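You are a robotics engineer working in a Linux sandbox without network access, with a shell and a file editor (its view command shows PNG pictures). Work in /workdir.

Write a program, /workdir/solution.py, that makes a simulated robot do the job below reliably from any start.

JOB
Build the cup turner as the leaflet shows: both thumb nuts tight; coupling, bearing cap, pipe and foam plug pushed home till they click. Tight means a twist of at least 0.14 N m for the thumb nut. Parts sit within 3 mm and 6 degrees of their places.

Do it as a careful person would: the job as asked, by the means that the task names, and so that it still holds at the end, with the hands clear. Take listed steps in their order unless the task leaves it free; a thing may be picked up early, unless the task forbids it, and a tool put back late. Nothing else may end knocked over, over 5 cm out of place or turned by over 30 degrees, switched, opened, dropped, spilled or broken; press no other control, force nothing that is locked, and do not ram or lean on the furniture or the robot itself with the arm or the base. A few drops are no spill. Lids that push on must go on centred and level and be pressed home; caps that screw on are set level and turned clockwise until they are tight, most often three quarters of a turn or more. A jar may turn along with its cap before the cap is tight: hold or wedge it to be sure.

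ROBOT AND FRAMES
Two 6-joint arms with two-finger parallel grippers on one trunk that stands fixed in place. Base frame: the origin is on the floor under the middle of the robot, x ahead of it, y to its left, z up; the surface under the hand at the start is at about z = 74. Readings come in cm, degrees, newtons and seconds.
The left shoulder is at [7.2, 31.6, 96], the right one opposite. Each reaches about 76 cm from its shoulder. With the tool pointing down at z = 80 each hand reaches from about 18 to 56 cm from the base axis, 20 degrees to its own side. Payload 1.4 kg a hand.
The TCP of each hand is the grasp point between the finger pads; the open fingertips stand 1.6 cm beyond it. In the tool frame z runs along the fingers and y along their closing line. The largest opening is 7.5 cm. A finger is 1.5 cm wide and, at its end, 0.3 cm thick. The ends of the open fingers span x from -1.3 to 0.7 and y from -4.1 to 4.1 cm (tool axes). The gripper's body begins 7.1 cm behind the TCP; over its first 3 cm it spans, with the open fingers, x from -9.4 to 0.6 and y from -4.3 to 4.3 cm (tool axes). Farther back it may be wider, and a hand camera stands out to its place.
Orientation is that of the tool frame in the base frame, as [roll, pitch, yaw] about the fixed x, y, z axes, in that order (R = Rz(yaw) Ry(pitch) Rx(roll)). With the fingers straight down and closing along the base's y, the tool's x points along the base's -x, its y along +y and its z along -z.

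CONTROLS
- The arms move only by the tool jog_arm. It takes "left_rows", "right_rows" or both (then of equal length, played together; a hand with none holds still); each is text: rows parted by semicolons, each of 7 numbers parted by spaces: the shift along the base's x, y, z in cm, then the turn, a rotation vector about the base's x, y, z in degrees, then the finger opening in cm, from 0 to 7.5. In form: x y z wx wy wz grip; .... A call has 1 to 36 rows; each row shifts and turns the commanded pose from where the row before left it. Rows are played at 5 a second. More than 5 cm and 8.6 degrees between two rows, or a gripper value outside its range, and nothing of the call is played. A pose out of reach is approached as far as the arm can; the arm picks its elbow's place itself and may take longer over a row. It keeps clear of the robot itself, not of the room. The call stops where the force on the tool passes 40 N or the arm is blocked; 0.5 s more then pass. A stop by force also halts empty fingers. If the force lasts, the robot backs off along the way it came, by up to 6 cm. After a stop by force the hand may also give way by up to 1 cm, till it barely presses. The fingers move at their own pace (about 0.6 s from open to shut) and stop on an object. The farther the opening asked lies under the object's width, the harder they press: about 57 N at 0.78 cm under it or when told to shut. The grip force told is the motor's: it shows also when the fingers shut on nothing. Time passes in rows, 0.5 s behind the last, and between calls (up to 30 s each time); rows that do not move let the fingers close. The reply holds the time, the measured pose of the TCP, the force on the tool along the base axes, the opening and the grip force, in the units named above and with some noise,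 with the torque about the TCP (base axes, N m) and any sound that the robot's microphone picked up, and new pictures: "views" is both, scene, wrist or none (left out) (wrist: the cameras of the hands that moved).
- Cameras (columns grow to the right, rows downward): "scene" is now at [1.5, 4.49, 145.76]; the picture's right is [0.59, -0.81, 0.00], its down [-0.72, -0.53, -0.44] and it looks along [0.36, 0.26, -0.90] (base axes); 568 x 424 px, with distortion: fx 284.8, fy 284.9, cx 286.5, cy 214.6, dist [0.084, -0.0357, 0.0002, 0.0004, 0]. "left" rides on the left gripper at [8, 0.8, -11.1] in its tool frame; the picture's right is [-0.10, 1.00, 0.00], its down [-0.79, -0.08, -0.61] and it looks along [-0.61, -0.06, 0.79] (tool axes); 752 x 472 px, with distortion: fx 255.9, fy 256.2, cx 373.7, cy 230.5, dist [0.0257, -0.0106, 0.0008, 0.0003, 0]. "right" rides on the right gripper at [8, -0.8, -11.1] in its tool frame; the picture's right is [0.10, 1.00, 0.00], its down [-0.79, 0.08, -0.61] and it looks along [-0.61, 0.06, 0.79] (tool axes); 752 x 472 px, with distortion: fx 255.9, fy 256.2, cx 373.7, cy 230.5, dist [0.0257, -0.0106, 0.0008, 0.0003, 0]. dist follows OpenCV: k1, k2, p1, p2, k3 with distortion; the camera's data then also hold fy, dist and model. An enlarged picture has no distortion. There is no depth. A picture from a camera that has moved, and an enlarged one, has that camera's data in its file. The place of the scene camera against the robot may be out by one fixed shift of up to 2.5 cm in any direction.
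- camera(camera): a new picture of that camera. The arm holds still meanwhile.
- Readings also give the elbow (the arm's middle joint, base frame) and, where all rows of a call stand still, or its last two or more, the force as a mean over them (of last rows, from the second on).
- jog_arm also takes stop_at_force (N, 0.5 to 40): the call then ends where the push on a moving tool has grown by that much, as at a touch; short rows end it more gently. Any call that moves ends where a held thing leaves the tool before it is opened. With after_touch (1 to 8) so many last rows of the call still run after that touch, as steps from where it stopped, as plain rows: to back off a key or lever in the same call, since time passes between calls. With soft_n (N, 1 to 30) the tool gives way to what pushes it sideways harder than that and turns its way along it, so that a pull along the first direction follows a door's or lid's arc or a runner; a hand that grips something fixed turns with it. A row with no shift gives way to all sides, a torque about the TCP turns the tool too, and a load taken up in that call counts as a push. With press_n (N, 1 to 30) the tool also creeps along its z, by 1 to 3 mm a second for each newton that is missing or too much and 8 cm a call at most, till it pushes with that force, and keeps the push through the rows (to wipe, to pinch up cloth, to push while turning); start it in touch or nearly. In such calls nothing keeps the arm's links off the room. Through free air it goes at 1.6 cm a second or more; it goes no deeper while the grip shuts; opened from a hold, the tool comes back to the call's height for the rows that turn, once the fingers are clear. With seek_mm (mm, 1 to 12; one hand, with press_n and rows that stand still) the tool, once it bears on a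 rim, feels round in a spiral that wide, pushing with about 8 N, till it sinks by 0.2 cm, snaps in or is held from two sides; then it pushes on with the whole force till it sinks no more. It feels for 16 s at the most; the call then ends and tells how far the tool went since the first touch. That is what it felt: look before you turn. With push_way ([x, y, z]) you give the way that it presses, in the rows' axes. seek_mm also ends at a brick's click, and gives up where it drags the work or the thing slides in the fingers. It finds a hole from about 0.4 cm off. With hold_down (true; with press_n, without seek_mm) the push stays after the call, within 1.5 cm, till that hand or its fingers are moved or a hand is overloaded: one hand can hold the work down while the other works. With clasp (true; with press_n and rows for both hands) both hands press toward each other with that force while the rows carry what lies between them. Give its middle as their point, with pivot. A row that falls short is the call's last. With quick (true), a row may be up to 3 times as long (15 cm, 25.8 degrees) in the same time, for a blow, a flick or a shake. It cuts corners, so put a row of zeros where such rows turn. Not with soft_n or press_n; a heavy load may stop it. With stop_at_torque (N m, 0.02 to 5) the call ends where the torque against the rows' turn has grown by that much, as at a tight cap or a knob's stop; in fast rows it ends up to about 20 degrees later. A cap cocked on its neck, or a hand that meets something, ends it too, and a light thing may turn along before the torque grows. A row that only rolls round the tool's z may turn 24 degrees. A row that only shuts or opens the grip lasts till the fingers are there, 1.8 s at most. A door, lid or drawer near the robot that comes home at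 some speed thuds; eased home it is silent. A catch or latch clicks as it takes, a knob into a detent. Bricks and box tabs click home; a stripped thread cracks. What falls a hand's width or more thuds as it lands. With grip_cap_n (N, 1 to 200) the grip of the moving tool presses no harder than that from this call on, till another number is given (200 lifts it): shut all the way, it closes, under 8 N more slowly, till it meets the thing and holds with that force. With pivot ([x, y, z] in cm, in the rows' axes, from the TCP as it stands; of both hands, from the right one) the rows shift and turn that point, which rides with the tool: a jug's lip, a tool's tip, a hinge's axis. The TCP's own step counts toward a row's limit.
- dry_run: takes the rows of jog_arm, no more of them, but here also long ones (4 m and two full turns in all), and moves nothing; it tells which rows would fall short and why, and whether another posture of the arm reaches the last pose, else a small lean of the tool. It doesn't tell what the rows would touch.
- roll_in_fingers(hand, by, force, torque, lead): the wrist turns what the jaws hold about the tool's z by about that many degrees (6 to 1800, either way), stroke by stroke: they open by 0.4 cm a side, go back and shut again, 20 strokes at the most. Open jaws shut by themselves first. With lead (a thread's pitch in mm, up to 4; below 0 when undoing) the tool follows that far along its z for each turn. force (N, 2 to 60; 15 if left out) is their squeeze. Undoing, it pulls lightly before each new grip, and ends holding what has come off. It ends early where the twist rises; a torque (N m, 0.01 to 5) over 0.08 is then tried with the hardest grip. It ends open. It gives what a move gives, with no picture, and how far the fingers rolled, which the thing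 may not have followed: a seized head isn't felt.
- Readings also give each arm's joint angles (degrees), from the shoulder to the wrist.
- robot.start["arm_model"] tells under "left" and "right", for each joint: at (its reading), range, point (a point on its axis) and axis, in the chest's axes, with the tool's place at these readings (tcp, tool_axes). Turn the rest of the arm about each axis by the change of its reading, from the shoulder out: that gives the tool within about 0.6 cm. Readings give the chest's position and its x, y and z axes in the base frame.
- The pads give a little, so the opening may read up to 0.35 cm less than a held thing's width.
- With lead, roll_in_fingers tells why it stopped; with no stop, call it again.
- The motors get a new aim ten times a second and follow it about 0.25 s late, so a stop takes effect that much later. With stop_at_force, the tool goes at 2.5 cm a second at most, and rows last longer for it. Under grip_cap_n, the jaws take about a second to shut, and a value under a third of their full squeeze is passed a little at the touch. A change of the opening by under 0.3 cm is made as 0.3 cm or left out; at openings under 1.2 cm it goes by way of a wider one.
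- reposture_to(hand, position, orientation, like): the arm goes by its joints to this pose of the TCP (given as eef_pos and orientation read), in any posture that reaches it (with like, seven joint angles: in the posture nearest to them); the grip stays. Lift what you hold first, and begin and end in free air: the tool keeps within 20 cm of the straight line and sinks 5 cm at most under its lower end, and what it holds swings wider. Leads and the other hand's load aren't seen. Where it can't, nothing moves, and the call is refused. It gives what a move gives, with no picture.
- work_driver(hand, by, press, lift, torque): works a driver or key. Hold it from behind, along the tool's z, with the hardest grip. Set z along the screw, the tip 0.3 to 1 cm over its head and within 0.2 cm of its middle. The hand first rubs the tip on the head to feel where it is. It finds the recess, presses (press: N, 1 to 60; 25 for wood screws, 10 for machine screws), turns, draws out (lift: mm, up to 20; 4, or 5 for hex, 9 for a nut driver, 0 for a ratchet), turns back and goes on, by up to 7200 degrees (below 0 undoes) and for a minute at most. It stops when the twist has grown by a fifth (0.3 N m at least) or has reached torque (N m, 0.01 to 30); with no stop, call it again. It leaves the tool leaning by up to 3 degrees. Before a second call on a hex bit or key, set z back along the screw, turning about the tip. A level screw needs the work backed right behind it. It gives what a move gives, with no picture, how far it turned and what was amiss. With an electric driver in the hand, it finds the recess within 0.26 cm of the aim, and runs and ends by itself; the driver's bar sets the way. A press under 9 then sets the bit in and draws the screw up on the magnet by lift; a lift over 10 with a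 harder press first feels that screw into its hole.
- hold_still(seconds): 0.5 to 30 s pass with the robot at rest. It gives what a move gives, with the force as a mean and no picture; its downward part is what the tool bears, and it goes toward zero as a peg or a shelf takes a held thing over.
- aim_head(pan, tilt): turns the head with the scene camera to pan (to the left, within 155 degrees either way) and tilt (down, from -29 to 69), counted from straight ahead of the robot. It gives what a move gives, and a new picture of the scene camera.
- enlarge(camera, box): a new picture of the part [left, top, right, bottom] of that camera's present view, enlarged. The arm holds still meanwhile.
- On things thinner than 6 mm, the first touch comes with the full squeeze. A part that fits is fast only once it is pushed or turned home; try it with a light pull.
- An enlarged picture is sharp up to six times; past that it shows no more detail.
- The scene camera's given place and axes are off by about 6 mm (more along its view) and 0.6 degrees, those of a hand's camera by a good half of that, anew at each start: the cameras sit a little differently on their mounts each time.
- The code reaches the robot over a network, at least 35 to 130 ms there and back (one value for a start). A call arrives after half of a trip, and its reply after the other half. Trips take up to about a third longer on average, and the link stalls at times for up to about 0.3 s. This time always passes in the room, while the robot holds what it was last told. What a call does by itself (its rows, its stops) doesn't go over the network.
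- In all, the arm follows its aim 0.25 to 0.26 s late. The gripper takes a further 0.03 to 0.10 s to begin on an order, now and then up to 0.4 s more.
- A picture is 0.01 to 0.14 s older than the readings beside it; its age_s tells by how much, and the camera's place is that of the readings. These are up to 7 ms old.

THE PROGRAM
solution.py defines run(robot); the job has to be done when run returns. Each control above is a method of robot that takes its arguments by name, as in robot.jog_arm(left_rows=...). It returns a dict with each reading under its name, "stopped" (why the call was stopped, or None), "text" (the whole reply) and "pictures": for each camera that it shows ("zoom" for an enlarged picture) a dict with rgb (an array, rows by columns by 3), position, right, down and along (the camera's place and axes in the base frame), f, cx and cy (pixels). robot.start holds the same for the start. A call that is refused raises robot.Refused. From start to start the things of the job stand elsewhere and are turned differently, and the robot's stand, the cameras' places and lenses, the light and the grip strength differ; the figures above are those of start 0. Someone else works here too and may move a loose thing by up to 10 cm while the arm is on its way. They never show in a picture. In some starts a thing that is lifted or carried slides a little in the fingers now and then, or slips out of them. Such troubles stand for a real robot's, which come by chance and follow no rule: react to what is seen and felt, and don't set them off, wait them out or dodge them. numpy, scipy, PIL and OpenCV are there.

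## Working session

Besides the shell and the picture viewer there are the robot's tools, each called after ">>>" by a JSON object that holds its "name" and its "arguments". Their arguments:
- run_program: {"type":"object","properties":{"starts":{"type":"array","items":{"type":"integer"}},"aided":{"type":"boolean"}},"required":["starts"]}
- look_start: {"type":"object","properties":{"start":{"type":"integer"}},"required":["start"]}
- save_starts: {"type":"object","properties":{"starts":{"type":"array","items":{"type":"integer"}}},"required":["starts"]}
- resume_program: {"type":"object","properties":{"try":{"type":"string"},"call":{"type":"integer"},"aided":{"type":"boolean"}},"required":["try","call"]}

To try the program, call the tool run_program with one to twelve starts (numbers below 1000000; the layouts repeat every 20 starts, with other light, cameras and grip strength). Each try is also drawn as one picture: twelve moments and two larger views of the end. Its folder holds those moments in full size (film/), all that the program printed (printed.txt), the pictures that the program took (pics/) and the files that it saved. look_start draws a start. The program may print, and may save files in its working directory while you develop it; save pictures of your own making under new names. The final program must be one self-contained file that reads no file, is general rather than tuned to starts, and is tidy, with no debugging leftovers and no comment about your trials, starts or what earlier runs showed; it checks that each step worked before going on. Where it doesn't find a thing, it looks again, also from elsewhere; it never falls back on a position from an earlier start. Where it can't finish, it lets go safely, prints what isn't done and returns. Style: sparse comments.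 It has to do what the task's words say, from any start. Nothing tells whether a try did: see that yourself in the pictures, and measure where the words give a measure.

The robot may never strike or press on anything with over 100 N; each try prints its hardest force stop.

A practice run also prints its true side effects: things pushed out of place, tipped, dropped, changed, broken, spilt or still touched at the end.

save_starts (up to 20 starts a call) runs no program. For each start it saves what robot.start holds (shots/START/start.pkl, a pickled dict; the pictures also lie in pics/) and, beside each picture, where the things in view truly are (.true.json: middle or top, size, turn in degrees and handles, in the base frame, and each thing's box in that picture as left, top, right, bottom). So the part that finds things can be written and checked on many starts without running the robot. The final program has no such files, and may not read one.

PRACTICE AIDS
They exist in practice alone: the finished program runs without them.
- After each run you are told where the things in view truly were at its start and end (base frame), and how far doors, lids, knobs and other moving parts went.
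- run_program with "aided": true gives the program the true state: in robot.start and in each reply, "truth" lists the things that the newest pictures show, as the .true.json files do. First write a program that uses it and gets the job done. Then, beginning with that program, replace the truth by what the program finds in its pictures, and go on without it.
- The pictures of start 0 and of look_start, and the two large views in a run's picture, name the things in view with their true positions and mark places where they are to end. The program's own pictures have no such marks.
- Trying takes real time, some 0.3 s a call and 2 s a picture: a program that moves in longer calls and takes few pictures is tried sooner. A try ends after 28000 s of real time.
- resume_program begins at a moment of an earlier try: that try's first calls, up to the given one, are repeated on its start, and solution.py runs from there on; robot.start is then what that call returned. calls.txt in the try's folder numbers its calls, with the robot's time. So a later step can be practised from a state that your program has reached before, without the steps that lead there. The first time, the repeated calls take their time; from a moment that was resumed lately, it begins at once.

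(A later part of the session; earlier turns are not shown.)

```bash
cd /workdir && ls && wc -l src/*.py dev/*.py && cat src/hh_find.py
```

```text
dev
pics
runs
shots
solution.py
src
start0
   102 src/a_geom.py
   164 src/b_mesh.py
   178 src/c_parts.py
   329 src/d_vision.py
   190 src/e_arm.py
   158 src/f_scene.py
   127 src/h_move.py
   200 src/hh_find.py
    65 src/i_plan.py
   171 src/j_hand.py
    82 src/k_nut.py
    80 src/l_push.py
     8 dev/build.py
    34 dev/col.py
    15 dev/d0.py
    21 dev/d1.py
    37 dev/d2.py
    15 dev/d3.py
    41 dev/dims0.py
    14 dev/draw.py
    23 dev/dry.py
    26 dev/e1.py
    25 dev/e2.py
    30 dev/e3.py
    37 dev/e4.py
    21 dev/fr.py
     9 dev/fr2.py
    15 dev/fr3.py
   128 dev/hooks.py
     5 dev/lib.py
    15 dev/mont.py
     8 dev/off.py
    81 dev/old_geom.py
   111 dev/old_mesh.py
   259 dev/old_vision.py
     9 dev/plot.py
    21 dev/replay.py
    13 dev/sv.py
    36 dev/t1.py
    24 dev/t2.py
    21 dev/t3.py
    36 dev/t4.py
    32 dev/t5.py
    94 dev/vb.py
    81 dev/x_common.py
  3191 total


# ---------------------------------------------------------------- finding things

# Range of hue, and the saturation from which it counts
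HUES = {'wood': (28, 90, 0.22), 'brown': (26, 64, 0.3), 'gold': (26, 100, 0.22), 'red': (-12, 29, 0.45),
        'pink': (-58, -14, 0.14), 'green': (115, 165, 0.35), 'blue': (-178, -120, 0.4)}
# Where the holders of the parts boards keep a part
HOLDERS = {'pipe upright': (-1, 6, 1.8), 'motor upright': (-8, 6, 1.8), 'motor': (6.33, 6, 5), 'pipe': (0, 9.5, 2.87),
           'foam plug': (-6.7, 1.5, 4.7), 'coupling': (1.5, 1.5, 3.15), 'bush': (8.5, 1.5, 3.6)}
PLAN = np.stack(np.meshgrid(np.arange(8, 80, 0.25), np.arange(-56, 96, 0.25), indexing='ij'), -1)
Find = namedtuple('Find', 'merit agreement contrast support T state')


def paint(pic, colour):
    """How much each pixel looks like that colour; what is grey can only be told by its sharp edges."""
    light = pic.light - pic.node.cast
    a, b, value = light[..., 0] - light[..., 1], light[..., 1] - light[..., 2], light.mean(2)
    saturation = np.hypot(a, b)
    if colour in HUES:
        low, high, least = HUES[colour]
        off = np.abs(wrap(np.arctan2(b, a) / RAD - (low + high) / 2)) - (high - low) / 2
        return np.clip(0.5 - off / 10, 0, 1) * np.clip(2 * saturation / least - 1.3, 0, 1)
    if colour == 'print':
        bright = cv2.dilate(value, np.ones((9, 9), np.uint8))
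        ink = np.minimum((bright - value) / 0.25, 1) * (bright > np.percentile(value, 65))
        return np.minimum(2 * cv2.blur(ink, (9, 9)), 1)
    if colour == 'dark':
        return np.clip(np.percentile(value, 75) - value, 0, 0.9) / 0.7
    plain = cv2.erode(np.clip(2.5 - saturation / 0.14, 0, 1), np.ones((3, 3), np.uint8))
    return np.clip(np.abs(value - cv2.GaussianBlur(value, (0, 0), 1.5)) / 0.04 - 0.3, 0, 1) * plain


def outline(pic, item):
    corners = apply(inv(pic.node.T) @ item.node.T @ item.offset, item.mesh.corners)
    corners = corners[corners[:, 2] > 0.5]
    return cv2.convexHull(np.clip(pic.pixels(corners), -9999, 9999).round().astype(np.int32)) if len(corners) else None


def contrast_scores(colour, free, pixels, reach):
    """Mean of the colour map within an outline, less that just around it, for every shift of up to reach."""
    pixels = np.clip(pixels, -200, 950)
    rim = int(np.ptp(pixels, axis=0).max() / 14) + 2
    low = np.floor(pixels.min(0)).astype(int) - rim - 1
    size = np.ceil(pixels.max(0)).astype(int) + rim + 2 - low
    inner = np.zeros(size[::-1], np.float32)
    cv2.fillConvexPoly(inner, cv2.convexHull(np.round(pixels - low).astype(np.int32)), 1)
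    outer = cv2.dilate(inner, np.ones((2 * rim + 1,) * 2, np.uint8)) - inner
    colour, free = (cv2.warpAffine(m, np.c_[np.eye(2), reach - low], tuple((size + 2 * reach).tolist()))
                    for m in (colour, free))
    inside, around = (cv2.matchTemplate(colour * free, m, cv2.TM_CCORR)
                      / np.maximum(cv2.matchTemplate(free, m, cv2.TM_CCORR), 0.4 * m.sum()) for m in (inner, outer))
    return inside - around


class Finder(Mover):
    def under(self, thing, point, margin):
        """What a thing at that point may lie on."""
        depths = {s: (s.shape.mesh.corners.max(0) - np.abs(apply(inv(s.T), point)))[:2].min()
                  for s in self.supports() if thing.name in SEATS}
        found = [support for support, depth in depths.items() if depth > -margin]
        return found + ([self.table] if max(depths.values(), default=-9) < margin else [])

    def free_pixels(self, thing, pic):
        """The pixels that nothing else accounts for."""
        free = np.ones(pic.rgb.shape[:2], np.float32)
        for item in self.items():
            hull = outline(pic, item)
            if item.node is not thing and hull is not None:
                if thing.name not in SEATS or item.node not in self.supports():
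                    cv2.fillConvexPoly(free, hull, 0)
                    cv2.polylines(free, [hull], True, 0, 3)
                elif thing.shape.colour == 'grey':
                    for x, y in Track(pic, item, [], 2).pixels.round().astype(int).tolist():
                        cv2.circle(free, (x, y), 4, 0, -1)
        return free

    def anchors(self, thing, pic, near=None):
        """Points where the thing may be, the likeliest first."""
        size, level = thing.shape.blob, self.table.T[2, 3] + thing.shape.level
        step = max(1, int(size / 2))
        plan = PLAN[::step, ::step]
        local = apply(inv(pic.node.T), np.dstack([plan, np.full(plan.shape[:2], level)]))
        pixels = pic.pixels(local).astype(np.float32)
        pixels[norm(local[..., :2], axis=2) > 1.8 * local[..., 2]] = -9
        free, colour, base = self.free_pixels(thing, pic), paint(pic, thing.shape.colour), self.things['base']
        if base.known and thing is not base and thing.shape.colour in ('wood', 'brown', 'gold'):
            colour *= cv2.fillConvexPoly(np.ones_like(colour), outline(pic, base.item), 0.3)
        free, colour = (cv2.remap(m, pixels, None, cv2.INTER_LINEAR) for m in (free, colour * free))
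        sigma = 4 * size / step
        narrow, wide = (cv2.GaussianBlur(colour, (0, 0), s) / np.maximum(cv2.GaussianBlur(free, (0, 0), s), 0.6)
                        for s in (0.5 * sigma, 1.5 * sigma))
        blob = (narrow - wide) * (3 if thing.shape.colour == 'grey' else 1)
        tops = (blob >= cv2.dilate(blob, np.ones((2 * int(sigma) + 1,) * 2, np.uint8))) & (blob > 0.08)
        tops &= self.in_bounds(thing, plan)
        if near is not None:
            blob *= 0.3 + 0.7 * np.exp(-(norm(plan - near[:2], axis=2) / 16) ** 2)
        return [np.r_[plan[tops][k], level] for k in np.argsort(-blob[tops])[:4] if blob[tops][k] > 0.3 * blob[tops].max()]

    def in_bounds(self, thing, points):
        low, high = self.span() if thing.name in SEATS else (-50, 85)
        return (points[..., 1] > low) & (points[..., 1] < high) & (points[..., 0] > 12) & (points[..., 0] < 78)

    def guesses(self, thing, pic, point, lies):
        """Poses near a point at which the thing's edges and colour show, the best few."""
        shape = thing.shape
        scale = pic.f[0] / apply(inv(pic.node.T), point)[2]
        shrink = max(1.0, shape.mesh.radius * scale / 26)
        maps, reach = pic.edge_maps(shrink), int((0.7 * shape.blob + 0.5) * scale / shrink) + 2
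        colour, free = (cv2.resize(m, maps[0].shape[::-1], interpolation=cv2.INTER_AREA)
                        for m in (paint(pic, shape.colour), self.free_pixels(thing, pic)))
        maps, floors = [m * (0.3 + 0.7 * free) for m in maps], [s.item for s in self.supports() if shape.sunk]
        pixel, found, kept = pic.project(point), [], []
        for support in self.under(thing, pic.on_level(pixel, self.table.T[2, 3] + 2.5), 2.5):
            top = support.T[2, 3] + (0 if support is self.table else support.shape.top)
            for lie in lies:
                mark = apply(lie, shape.painted.mean(0))
                T = shifted(lie, pic.on_level(pixel, top + mark[2]) - mark)
                track = Track(pic, Item(shape.mesh, Node(local=T)), floors, 4 * shrink)
                if track.count < 8:
                    continue
                scores = shift_scores(maps, (track.pixels + 0.5) / shrink - 0.5, track.layers(), reach)
                if shape.colour != 'grey':
                    corners = (pic.project(apply(T, shape.painted)) + 0.5) / shrink - 0.5
                    scores += 0.3 * contrast_scores(colour, free, corners, reach)
                score, shift = peak(scores)
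                T = shifted(lie, pic.on_level(pixel + shift * shrink, top + mark[2]) - mark)
                if support in self.under(thing, T[:3, 3], 0.8):
                    found.append((score, support, T))
        found.sort(key=lambda f: -f[0])
        for score, support, T in found:
            if len(kept) < 7 and score > 0.6 * found[0][0] and not any(
                    s is support and norm((U - T)[:3, 3]) < 0.4 * shape.blob and shape.apart(T, U) < 25 for s, U in kept):
                kept.append((support, T))
        return kept

    def trials(self, thing, pic, guesses, sigma):
        """Fits the thing to the picture from each guess, and lists the outcomes by merit; the belief stays as it is."""
        shape, belief = thing.shape, self.belief
        colour, free = paint(pic, shape.colour), self.free_pixels(thing, pic)
        before, was, finds = belief.state(), (thing.parent, thing.known), []
        for support, T in guesses:
            self.put(thing, support, T, sigma)
            reach = np.clip(0.12 * shape.mesh.radius * pic.f[0] / norm((T - pic.node.T)[:3, 3]), 5, 14)
            odds, count = agreement(belief.fit(pic, [thing.item], self.items(), reach))
            whole = Track(pic, thing.item, [s.item for s in self.supports() if shape.sunk], clip=False).count
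            if count > max(14, 0.4 * whole):
                contrast = contrast_scores(colour, free, pic.project(apply(thing.T, shape.painted)), 0)[0, 0]
                finds.append(Find((odds - 0.3) * count, odds, contrast, support, thing.T, belief.state()))
            belief.restore(before)
        thing.parent, thing.known = was
        return sorted(finds, key=lambda f: -f.merit)

    def adopt(self, thing, find):
        thing.parent, thing.known = find.support, True
        self.belief.restore(find.state)

    def recognise(self, thing, pic, point):
        """Takes the thing to be where the picture shows it near the point, if it does."""
        shape, loose = thing.shape, 0.3 + 0.05 * thing.shape.mesh.radius
        least = {'print': 0.15, 'grey': -1, 'dark': 0.3}.get(shape.colour, 0.55)
        finds = self.trials(thing, pic, self.guesses(thing, pic, point, shape.lies), (loose, loose, 0.08, 1, 1, 5))
        say('   ', thing.name, point[:2], [(f.merit, f.agreement, f.contrast) for f in finds[:3]])
        best = next((f for f in finds if f.contrast > least), None)
        if best and thing.name in SEATS and shape.colour != 'grey' and best.agreement < 0.6:
            finds = self.trials(thing, pic, self.guesses(thing, pic, point, shape.leans), (loose, loose, 0.5, 12, 12, 8))
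            say('       aslant', [(f.merit, f.agreement, f.contrast) for f in finds[:3]])
            best = next((f for f in finds if f.contrast > least and f.agreement > max(best.agreement + 0.1, 0.58)), best)
        if best and best.agreement > (0.75 - 0.42 * best.contrast if shape.colour in HUES else 0.56):
            self.adopt(thing, best)
        return thing.known

    def zoom(self, camera, thing, point):
        return self.picture(camera, point + (1.1 * thing.shape.mesh.radius + 1) * CUBE * (1, 1, 0.3))

    def find_in_holder(self, thing, camera, wide):
        boards = [s for s in self.supports() if s.shape.colour == 'dark']
        places = [(board, board.T @ flip @ pose(HOLDERS[thing.name])) for board in boards for flip in HALF_TURN]
        sigma = (0.3, 0.3, 0.05, 1, 1, 2)
        finds = [f for f in self.trials(thing, wide, places, sigma) if f.contrast > 0.2 or thing.shape.colour == 'grey']
        if finds and finds[0].agreement > 0.35:
            board, T, middle = finds[0].support, finds[0].T, thing.shape.mesh.middle
            turned = T @ pose(middle) @ HALF_TURN[1] @ pose(-middle)
            finds = self.trials(thing, self.zoom(camera, thing, T[:3, 3]), [(board, T), (board, turned)], sigma)
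            say('   ', thing.name, 'holder', T[:2, 3], [(f.merit, f.agreement, f.contrast) for f in finds[:3]])
            best = max(finds, key=lambda f: f.agreement + 0.3 * f.contrast + 0.08 * f.T[:3, 0] @ T[:3, 0], default=None)
            if best and best.agreement > 0.45:
                self.adopt(thing, best)

    def scan(self, camera, things, near=None, anywhere=False):
        """Seeks the things in the camera's present view."""
        wide = self.picture(camera)
        self.register(wide)
        for thing in things:
            if thing.name in HOLDERS:
                self.find_in_holder(thing, camera, wide)
            earlier = {'clamp bar': ('pipe upright', 'motor upright'), 'first nut': ('pipe upright', 'motor upright', 'clamp bar'), 'second nut': ('first nut',)}.get(thing.name, ())
            ready = thing.name not in SEATS or thing.name not in HOLDERS and len(self.supports()) > 2
            if not thing.known and (anywhere or ready):
                any(self.recognise(thing, self.zoom(camera, thing, p), p) for p in self.anchors(thing, wide, near))
```

```bash
cd /workdir && cat src/a_geom.py src/c_parts.py
```

```text
"""Builds the cup turner.

Models of the parts are fitted to the pictures. One Kalman filter holds the poses of all things together with the
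errors of the arms and cameras, so a held part can be brought onto its place by sight.
Lengths are in cm, angles in degrees, and poses are 4x4 matrices.
"""
import functools
import itertools
from collections import namedtuple

import cv2
import numpy as np
from scipy.ndimage import gaussian_filter1d
from scipy.spatial.transform import Rotation

X, Y, Z = np.eye(3)
SAME = np.eye(4)
CUBE = np.array(list(itertools.product((-1, 1), repeat=3)))
RAD = np.pi / 180
norm = np.linalg.norm
inv = np.linalg.inv


class Trouble(Exception):
    """A step did not work out."""


# ---------------------------------------------------------------- geometry

def unit(v):
    return np.asarray(v, float) / (norm(v, axis=-1, keepdims=True) + 1e-12)


def rot(vector):
    return cv2.Rodrigues(np.asarray(vector, float) * RAD)[0]


def pose(p=(0, 0, 0), R=np.eye(3)):
    T = np.eye(4)
    T[:3, 3], T[:3, :3] = p, R
    return T


def turn(vector):
    return pose(R=rot(vector))


def about(axis, degrees):
    """Turns about a coordinate axis, one for each angle."""
    a = np.asarray(degrees) * RAD
    T = np.tile(SAME, a.shape + (1, 1))
    i, j = (axis + 1) % 3, (axis + 2) % 3
    T[..., i, i] = T[..., j, j] = np.cos(a)
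    T[..., j, i], T[..., i, j] = np.sin(a), -np.sin(a)
    return T


def apply(T, points):
    return np.asarray(points, float) @ T[:3, :3].T + T[:3, 3]


def gap(A, B):
    """Shift and turn that lead from pose A to pose B, in their common axes."""
    return np.r_[B[:3, 3] - A[:3, 3], Rotation.from_matrix(B[:3, :3] @ A[:3, :3].T).as_rotvec(degrees=True)]


def nudged(T, step):
    return pose(T[:3, 3] + step[:3], rot(step[3:]) @ T[:3, :3])


def shifted(T, shift):
    T = T.copy()
    T[..., :3, 3] += shift
    return T


def angle(a, b):
    return np.arccos(np.clip((unit(a) * unit(b)).sum(-1), -1, 1)) / RAD


def between(a, b):
    """The smallest rotation that takes direction a to direction b."""
    axis = np.cross(a, b)
    if norm(axis) < 1e-9:
        axis = np.cross(a, np.eye(3)[np.argmin(np.abs(a))])
    return rot(unit(axis) * angle(a, b))


def heading(v):
    return np.arctan2(v[1], v[0]) / RAD


def wrap(a, period=360):
    return (a + period / 2) % period - period / 2


def skew(v):
    return np.array([[0, -v[2], v[1]], [v[2], 0, -v[0]], [-v[1], v[0], 0]])


def spread(shift, turns):
    return np.r_[np.broadcast_to(shift, 3), np.broadcast_to(turns, 3)]


# ---------------------------------------------------------------- the parts, each with x along the pipe and z up

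LEVEL = pose(R=[[0, 0, 1], [1, 0, 0], [0, 1, 0]])
HALF_TURN = about(2, [0, 180])
ANY_ROLL = about(0, np.arange(0, 360, 15))
Grip = namedtuple('Grip', 'T width cost')


def grips(point, closing, width, depths=(0.5,), cost=0.0):
    """Tool poses all round a closing line; depths tell how far beyond the TCP that line lies."""
    start = pose(point, between(Y, closing))
    return [Grip(start @ T @ flip @ pose((0, 0, -depth)), width, cost + 0.6 * k)
            for T in about(1, np.arange(0, 360, 15)) for flip in HALF_TURN for k, depth in enumerate(depths)]


def rest(up, height):
    return pose((0, 0, height), between(up, Z))


class Shape:
    """twins: turns that change nothing. rests: the ways it can lie. top: the height at which others may lie on it."""

    def __init__(self, mesh, blocks, rests, holds=(), twins=(SAME,), colour='grey', painted=None, top=0):
        self.mesh, self.blocks, self.rests, self.colour, self.top = mesh, blocks, rests, colour, top
        self.grips, self.twins = list(holds), np.array(twins)
        self.balls = balls(mesh.surface(max(1.0, mesh.radius / 4)), 0.0)
        self.painted = mesh.corners if painted is None else painted
        self.blob = np.sqrt(np.prod(np.sort(np.ptp(self.painted, axis=0))[1:])) / 2
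        self.level = apply(rests[0], self.painted.mean(0))[2] + 1.5 * (not top)
        self.sunk = apply(rests[0], mesh.corners)[:, 2].min() < -1
        self.lies = self.distinct([yaw @ T for T in rests for yaw in about(2, np.arange(0, 360, 10))], 8)

    def apart(self, A, B):
        """The least angle between the poses A and B, of which there may be many."""
        traces = np.einsum('...ij,kij->...k', np.asarray(B)[..., :3, :3], (A @ self.twins)[:, :3, :3])
        return np.arccos(min((traces.max() - 1) / 2, 1)) / RAD

    def distinct(self, poses, degrees):
        kept = poses[:1]
        for T in poses[1:]:
            if self.apart(T, [U for U in kept if abs(U[2, 3] - T[2, 3]) < 0.3] or [T @ turn(99 * (X + Y + Z))]) > degrees:
                kept.append(T)
        return kept

    def leans(self):
        """Ways to lie aslant, as on the edge of a board."""
        slants = [turn(a * axis) for axis in (X, Y) for a in (-18, 18, -40, 40)[:2 + 2 * (self.mesh.radius < 2)]]
        poses = [yaw @ slant @ T for T in self.rests[:3] for slant in slants for yaw in about(2, np.arange(0, 360, 15))]
        return [pose((0, 0, -apply(pose(R=T[:3, :3]), self.mesh.corners)[:, 2].min()), T[:3, :3])
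                for T in self.distinct([pose(R=T[:3, :3]) for T in poses], 12)]


def upright(thickness, top, radius, mouth, stud, stud_top):
    half = [(2.3, -1.5), (2.5, -1.3), (2.5, 0), (5, 0), (5, top - 0.4), (4.6, top), (radius + mouth, top),
            (radius, top - mouth)]
    arc = [(radius * np.cos(a), 7.5 - radius * np.sin(a)) for a in np.linspace(0, np.pi, 13)]
    xs, pin = (-thickness / 2, thickness / 2), [(0, top - 0.3), (0.3, top - 0.3), (0.3, stud_top - 0.08),
                                                (0.22, stud_top), (0, stud_top)]
    mesh = Mesh(prism(half + arc + [(-y, z) for y, z in half[::-1]], *xs, LEVEL),
                *[lathe(pin, pose((0, y, 0)), 16) for y in (-stud, stud)])
    blocks = [block(xs, (-2.5, 2.5), (-1.5, 0)), block(xs, (-5, 5), (0, 7.5 - radius))]
    for s in (-1, 1):
        blocks += [block(xs, (s * radius, s * 5), (0, top)), rod(0.3, top, stud_top, pose((0, s * stud, 0)))]
    prong = (radius + 5) / 2
    holds = grips((0, prong - 0.3, 6.5), X, thickness) + grips((0, prong, 7.5), X, thickness, cost=0.5)
    holds += grips((0, 0, 4.6), X, thickness, cost=-0.5) + grips((0, prong, 8.2), Y, 5 - radius, (0.7,), 3)
    return Shape(mesh, blocks, [SAME, rest(X, thickness / 2), rest(Y, 5)], holds, HALF_TURN, 'wood')


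def beam(width, length, height, holes, top_radius, low_radius, colour):
    size = [(-v / 2, v / 2) for v in (width, length, height)]
    rings = [(np.array([0, y, s * height / 2]), s * Z, r)
             for y in (-holes, holes) for s, r in ((1, top_radius), (-1, low_radius))]
    holds = grips((0, 0, 0), X, width, (1.1, 1.4)) + grips((0, 0, 0), Z, height, (1.1, 1.4), 1)
    for axis, size_across in ((X, width), (Z, height)):
        holds += grips((0, 0.27 * length, 0), axis, size_across, (1.1, 1.4), 2.5)
    return Shape(Mesh(box(*size), rings=rings), [block(*size)],
                 [rest(Z, height / 2), rest(X, width / 2), rest(-Z, height / 2)], holds, HALF_TURN, colour)


def make_base():
    hollows = [((-12.45, -10.55), (-2.55, 2.55), 1.7), ((-1.15, 0.15), (-2.55, 2.55), 1.7),
               ((2.89, 14.09), (-2.92, 2.92), 0.4)]
    blocks = [block((-15, 15), (s * 2.9, s * 6), (0, 2.1)) for s in (-1, 1)]
    for x0, x1, top in ((-15, -12.45, 2.1), (-12.45, -10.55, 0.4), (-10.55, 2.89, 2.1), (2.89, 15, 1.7)):
        blocks.append(block((x0, x1), (-3, 3), (0, top)))
    return Shape(Mesh(plate((-15, 15), (-6, 6), (0.3, 2.1), hollows)), blocks, [SAME], colour='wood', top=2.1)


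def make_motor():
    body = [(0, -1.2), (2.7, -1.2), (2.7, -1.03), (2.46, -1.03), (2.46, 1.16), (0, 1.16)]
    shaft = [(0, 1), (0.35, 1), (0.35, 2.7), (0.25, 2.8), (0, 2.8)]
    ears = [((0.99, 1.16), ys, (-0.58, 0.58)) for ys in ((2.42, 3.3), (-3.3, -2.42))]
    mesh = Mesh(lathe(body, LEVEL), lathe(shaft, LEVEL, 20), *[box(*ear) for ear in ears])
    blocks = [rod(2.46, -1.2, 1.16, LEVEL), rod(2.7, -1.2, -1.03, LEVEL), rod(0.35, 1, 2.8, LEVEL)]
    holds = grips((-0.02, 0, 1.5), X, 2.36, (0.6, 0.9)) + grips((-0.2, 0, 0), Z, 5.4, (0.8,), 3)
    rests = [pose((0, 0, 3.2)), rest(X, 1.2)] + [pose((0, 0, 2.55), rot(6 * Y) @ rot(roll * X)) for roll in (0, -45, 45)]
    return Shape(mesh, blocks + [block(*ear) for ear in ears], rests, holds, about(0, [0, 180]))


def make_nut():
    profile = [(0, -0.65), (0.68, -0.65), (0.68, -0.2), (0.97, -0.2), (1.05, -0.12), (1.05, 0.57), (0.97, 0.65),
               (0, 0.65)]
    mesh = Mesh(lathe(profile), rings=[(0.65 * Z, Z, 0.32), (-0.65 * Z, -Z, 0.38)])
    return Shape(mesh, [rod(1.05, -0.2, 0.65), rod(0.68, -0.65, 0)], [rest(Z, 0.65), rest(-Z, 0.65), rest(X, 1.05)],
                 grips((0, 0, 0.22), Y, 2.1, (0.85, 1.15)), about(2, np.arange(0, 360, 15)), 'gold')


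def make_coupling():
    profile = [(0, -0.6), (0.37, -0.6), (0.37, -1.65), (0.52, -1.8), (1.25, -1.8), (1.35, -1.7), (1.35, 1.8),
               (1.25, 1.8), (1.1, 1.65), (1.1, 0), (0, 0)]
    return Shape(Mesh(lathe(profile, LEVEL)), [rod(1.35, -1.8, 1.8, LEVEL)],
                 [rest(Z, 1.35), rest(X, 1.8), rest(-X, 1.8)], grips((0.3, 0, 0), Y, 2.7, (0.6, 0.9)), ANY_ROLL)


def make_bush():
    half = [(1.14, -0.76), (1.29, -0.91), (1.8, -0.91), (1.8, -0.66), (1.45, -0.66)]
    profile = half + [(r, -z) for r, z in half[::-1]] + half[:1]
    holds = grips((0, 0, 0.9), X, 1.82) + grips((0, 0, 0), Y, 3.6, (0.9,), 3)
    return Shape(Mesh(lathe(profile, LEVEL)), [rod(1.8, -0.91, 0.91, LEVEL)], [rest(Z, 1.8), rest(X, 0.91)], holds,
                 [a @ b for a in ANY_ROLL for b in HALF_TURN])


def make_pipe():
    profile = [(0.8, -10), (0.97, -10), (1.07, -9.9), (1.07, 9.9), (0.97, 10), (0.8, 10), (0.8, -10)]
    band = [(1.02, 2.7), (1.075, 2.7), (1.075, 5.7), (1.02, 5.7)]
    holds = grips((1, 0, 0), Y, 2.14, (0.7, 1.0)) + grips((4, 0, 0), Y, 2.14, (0.7, 1.0), 1.5)
    return Shape(Mesh(lathe(profile, LEVEL, 28), lathe(band, LEVEL, 28)), [rod(1.07, -10, 10, LEVEL)],
                 [rest(Z, 1.07)], holds, ANY_ROLL, 'blue', Mesh(lathe(band, LEVEL, 12)).corners)


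def make_foam():
    profile = [(0, 1.2), (1.09, 1.2), (1.09, -2.6), (1.29, -2.8), (2.7, -2.8), (2.9, -2.6), (2.9, 1.6), (2.4, 2.8),
               (0, 2.8)]
    holds = [Grip(pose((0, 0, 2.9), rot(90 * Z) @ rot(180 * Y)) @ flip, 5.6, 0) for flip in HALF_TURN]
    return Shape(Mesh(lathe(profile, LEVEL)), [rod(2.9, -2.8, 2.8, LEVEL)], [rest(Z, 2.9), rest(X, 2.8), rest(-X, 2.8)],
                 holds, ANY_ROLL, 'green')


def make_tray():
    size = (-5.5, 5.5), (-2.8, 2.8), (-0.9, 0.9)
    holds = grips((0, 0, 0.2), Y, 5.6, (0.9, 1.2)) + grips((3, 0, 0.2), Y, 5.6, (0.9, 1.2), 1.5)
    holds += grips((0, 1.8, 0), Z, 1.8, cost=4) + grips((5.35, 0, 0.45), X, 0.3, (0.95,), 4)
    holds += grips((0, 2.65, 0.45), Y, 0.3, (0.95,), 2.5) + grips((2.5, 2.65, 0.45), Y, 0.3, (0.95,), 3.5)
    holds += grips((-2.5, 2.65, 0.45), Y, 0.3, (0.95,), 3.5)
    blocks = [block(*size[:2], (-0.9, -0.55))]
    for s in (-1, 1):
        blocks += [block((s * 5.2, s * 5.5), *size[1:]), block(size[0], (s * 2.5, s * 2.8), size[2])]
    return Shape(Mesh(plate(*size, [((-5.2, 5.2), (-2.5, 2.5), 1.45)])), blocks,
                 [rest(Z, 0.9), rest(-Z, 0.9), rest(Y, 2.8)], holds, HALF_TURN, 'pink')


def make_board():
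    size = (-12, 12), (-14, 14), (0, 1.8)
    return Shape(Mesh(box(*size)), [block(*size)], [SAME], twins=HALF_TURN, colour='dark', top=1.8)


def make_leaflet():
    lean = turn(-29 * X)
    sheet = Mesh([apply(lean, face) for face in box((-21, 21), (0, 0.05), (1.1, 30.8))])
    shape = Shape(sheet, carried([block((-22, 22), (-0.5, 12), (0, 31.5))], lean), [SAME], colour='print')
    shape.lies = list(about(2, np.arange(-130, -49, 5)))
    return shape


def make_shapes():
    board, nut = make_board(), make_nut()
    return {
        'base': make_base(), 'leaflet': make_leaflet(), 'first board': board, 'second board': board,
        'pipe upright': upright(1.2, 9.0, 1.5, 0.1, 3.0, 10.0),
        'motor upright': upright(1.8, 9.85, 2.53, 0.2, 3.7, 12.05),
        'motor': make_motor(), 'pipe': make_pipe(), 'foam plug': make_foam(), 'coupling': make_coupling(),
        'bush': make_bush(), 'drip tray': make_tray(), 'bearing cap': beam(1.2, 8, 1.4, 3.0, 0.31, 0.41, 'red'),
        'clamp bar': beam(1.8, 10, 1.2, 3.7, 0.36, 0.36, 'brown'), 'first nut': nut, 'second nut': nut,
    }
```

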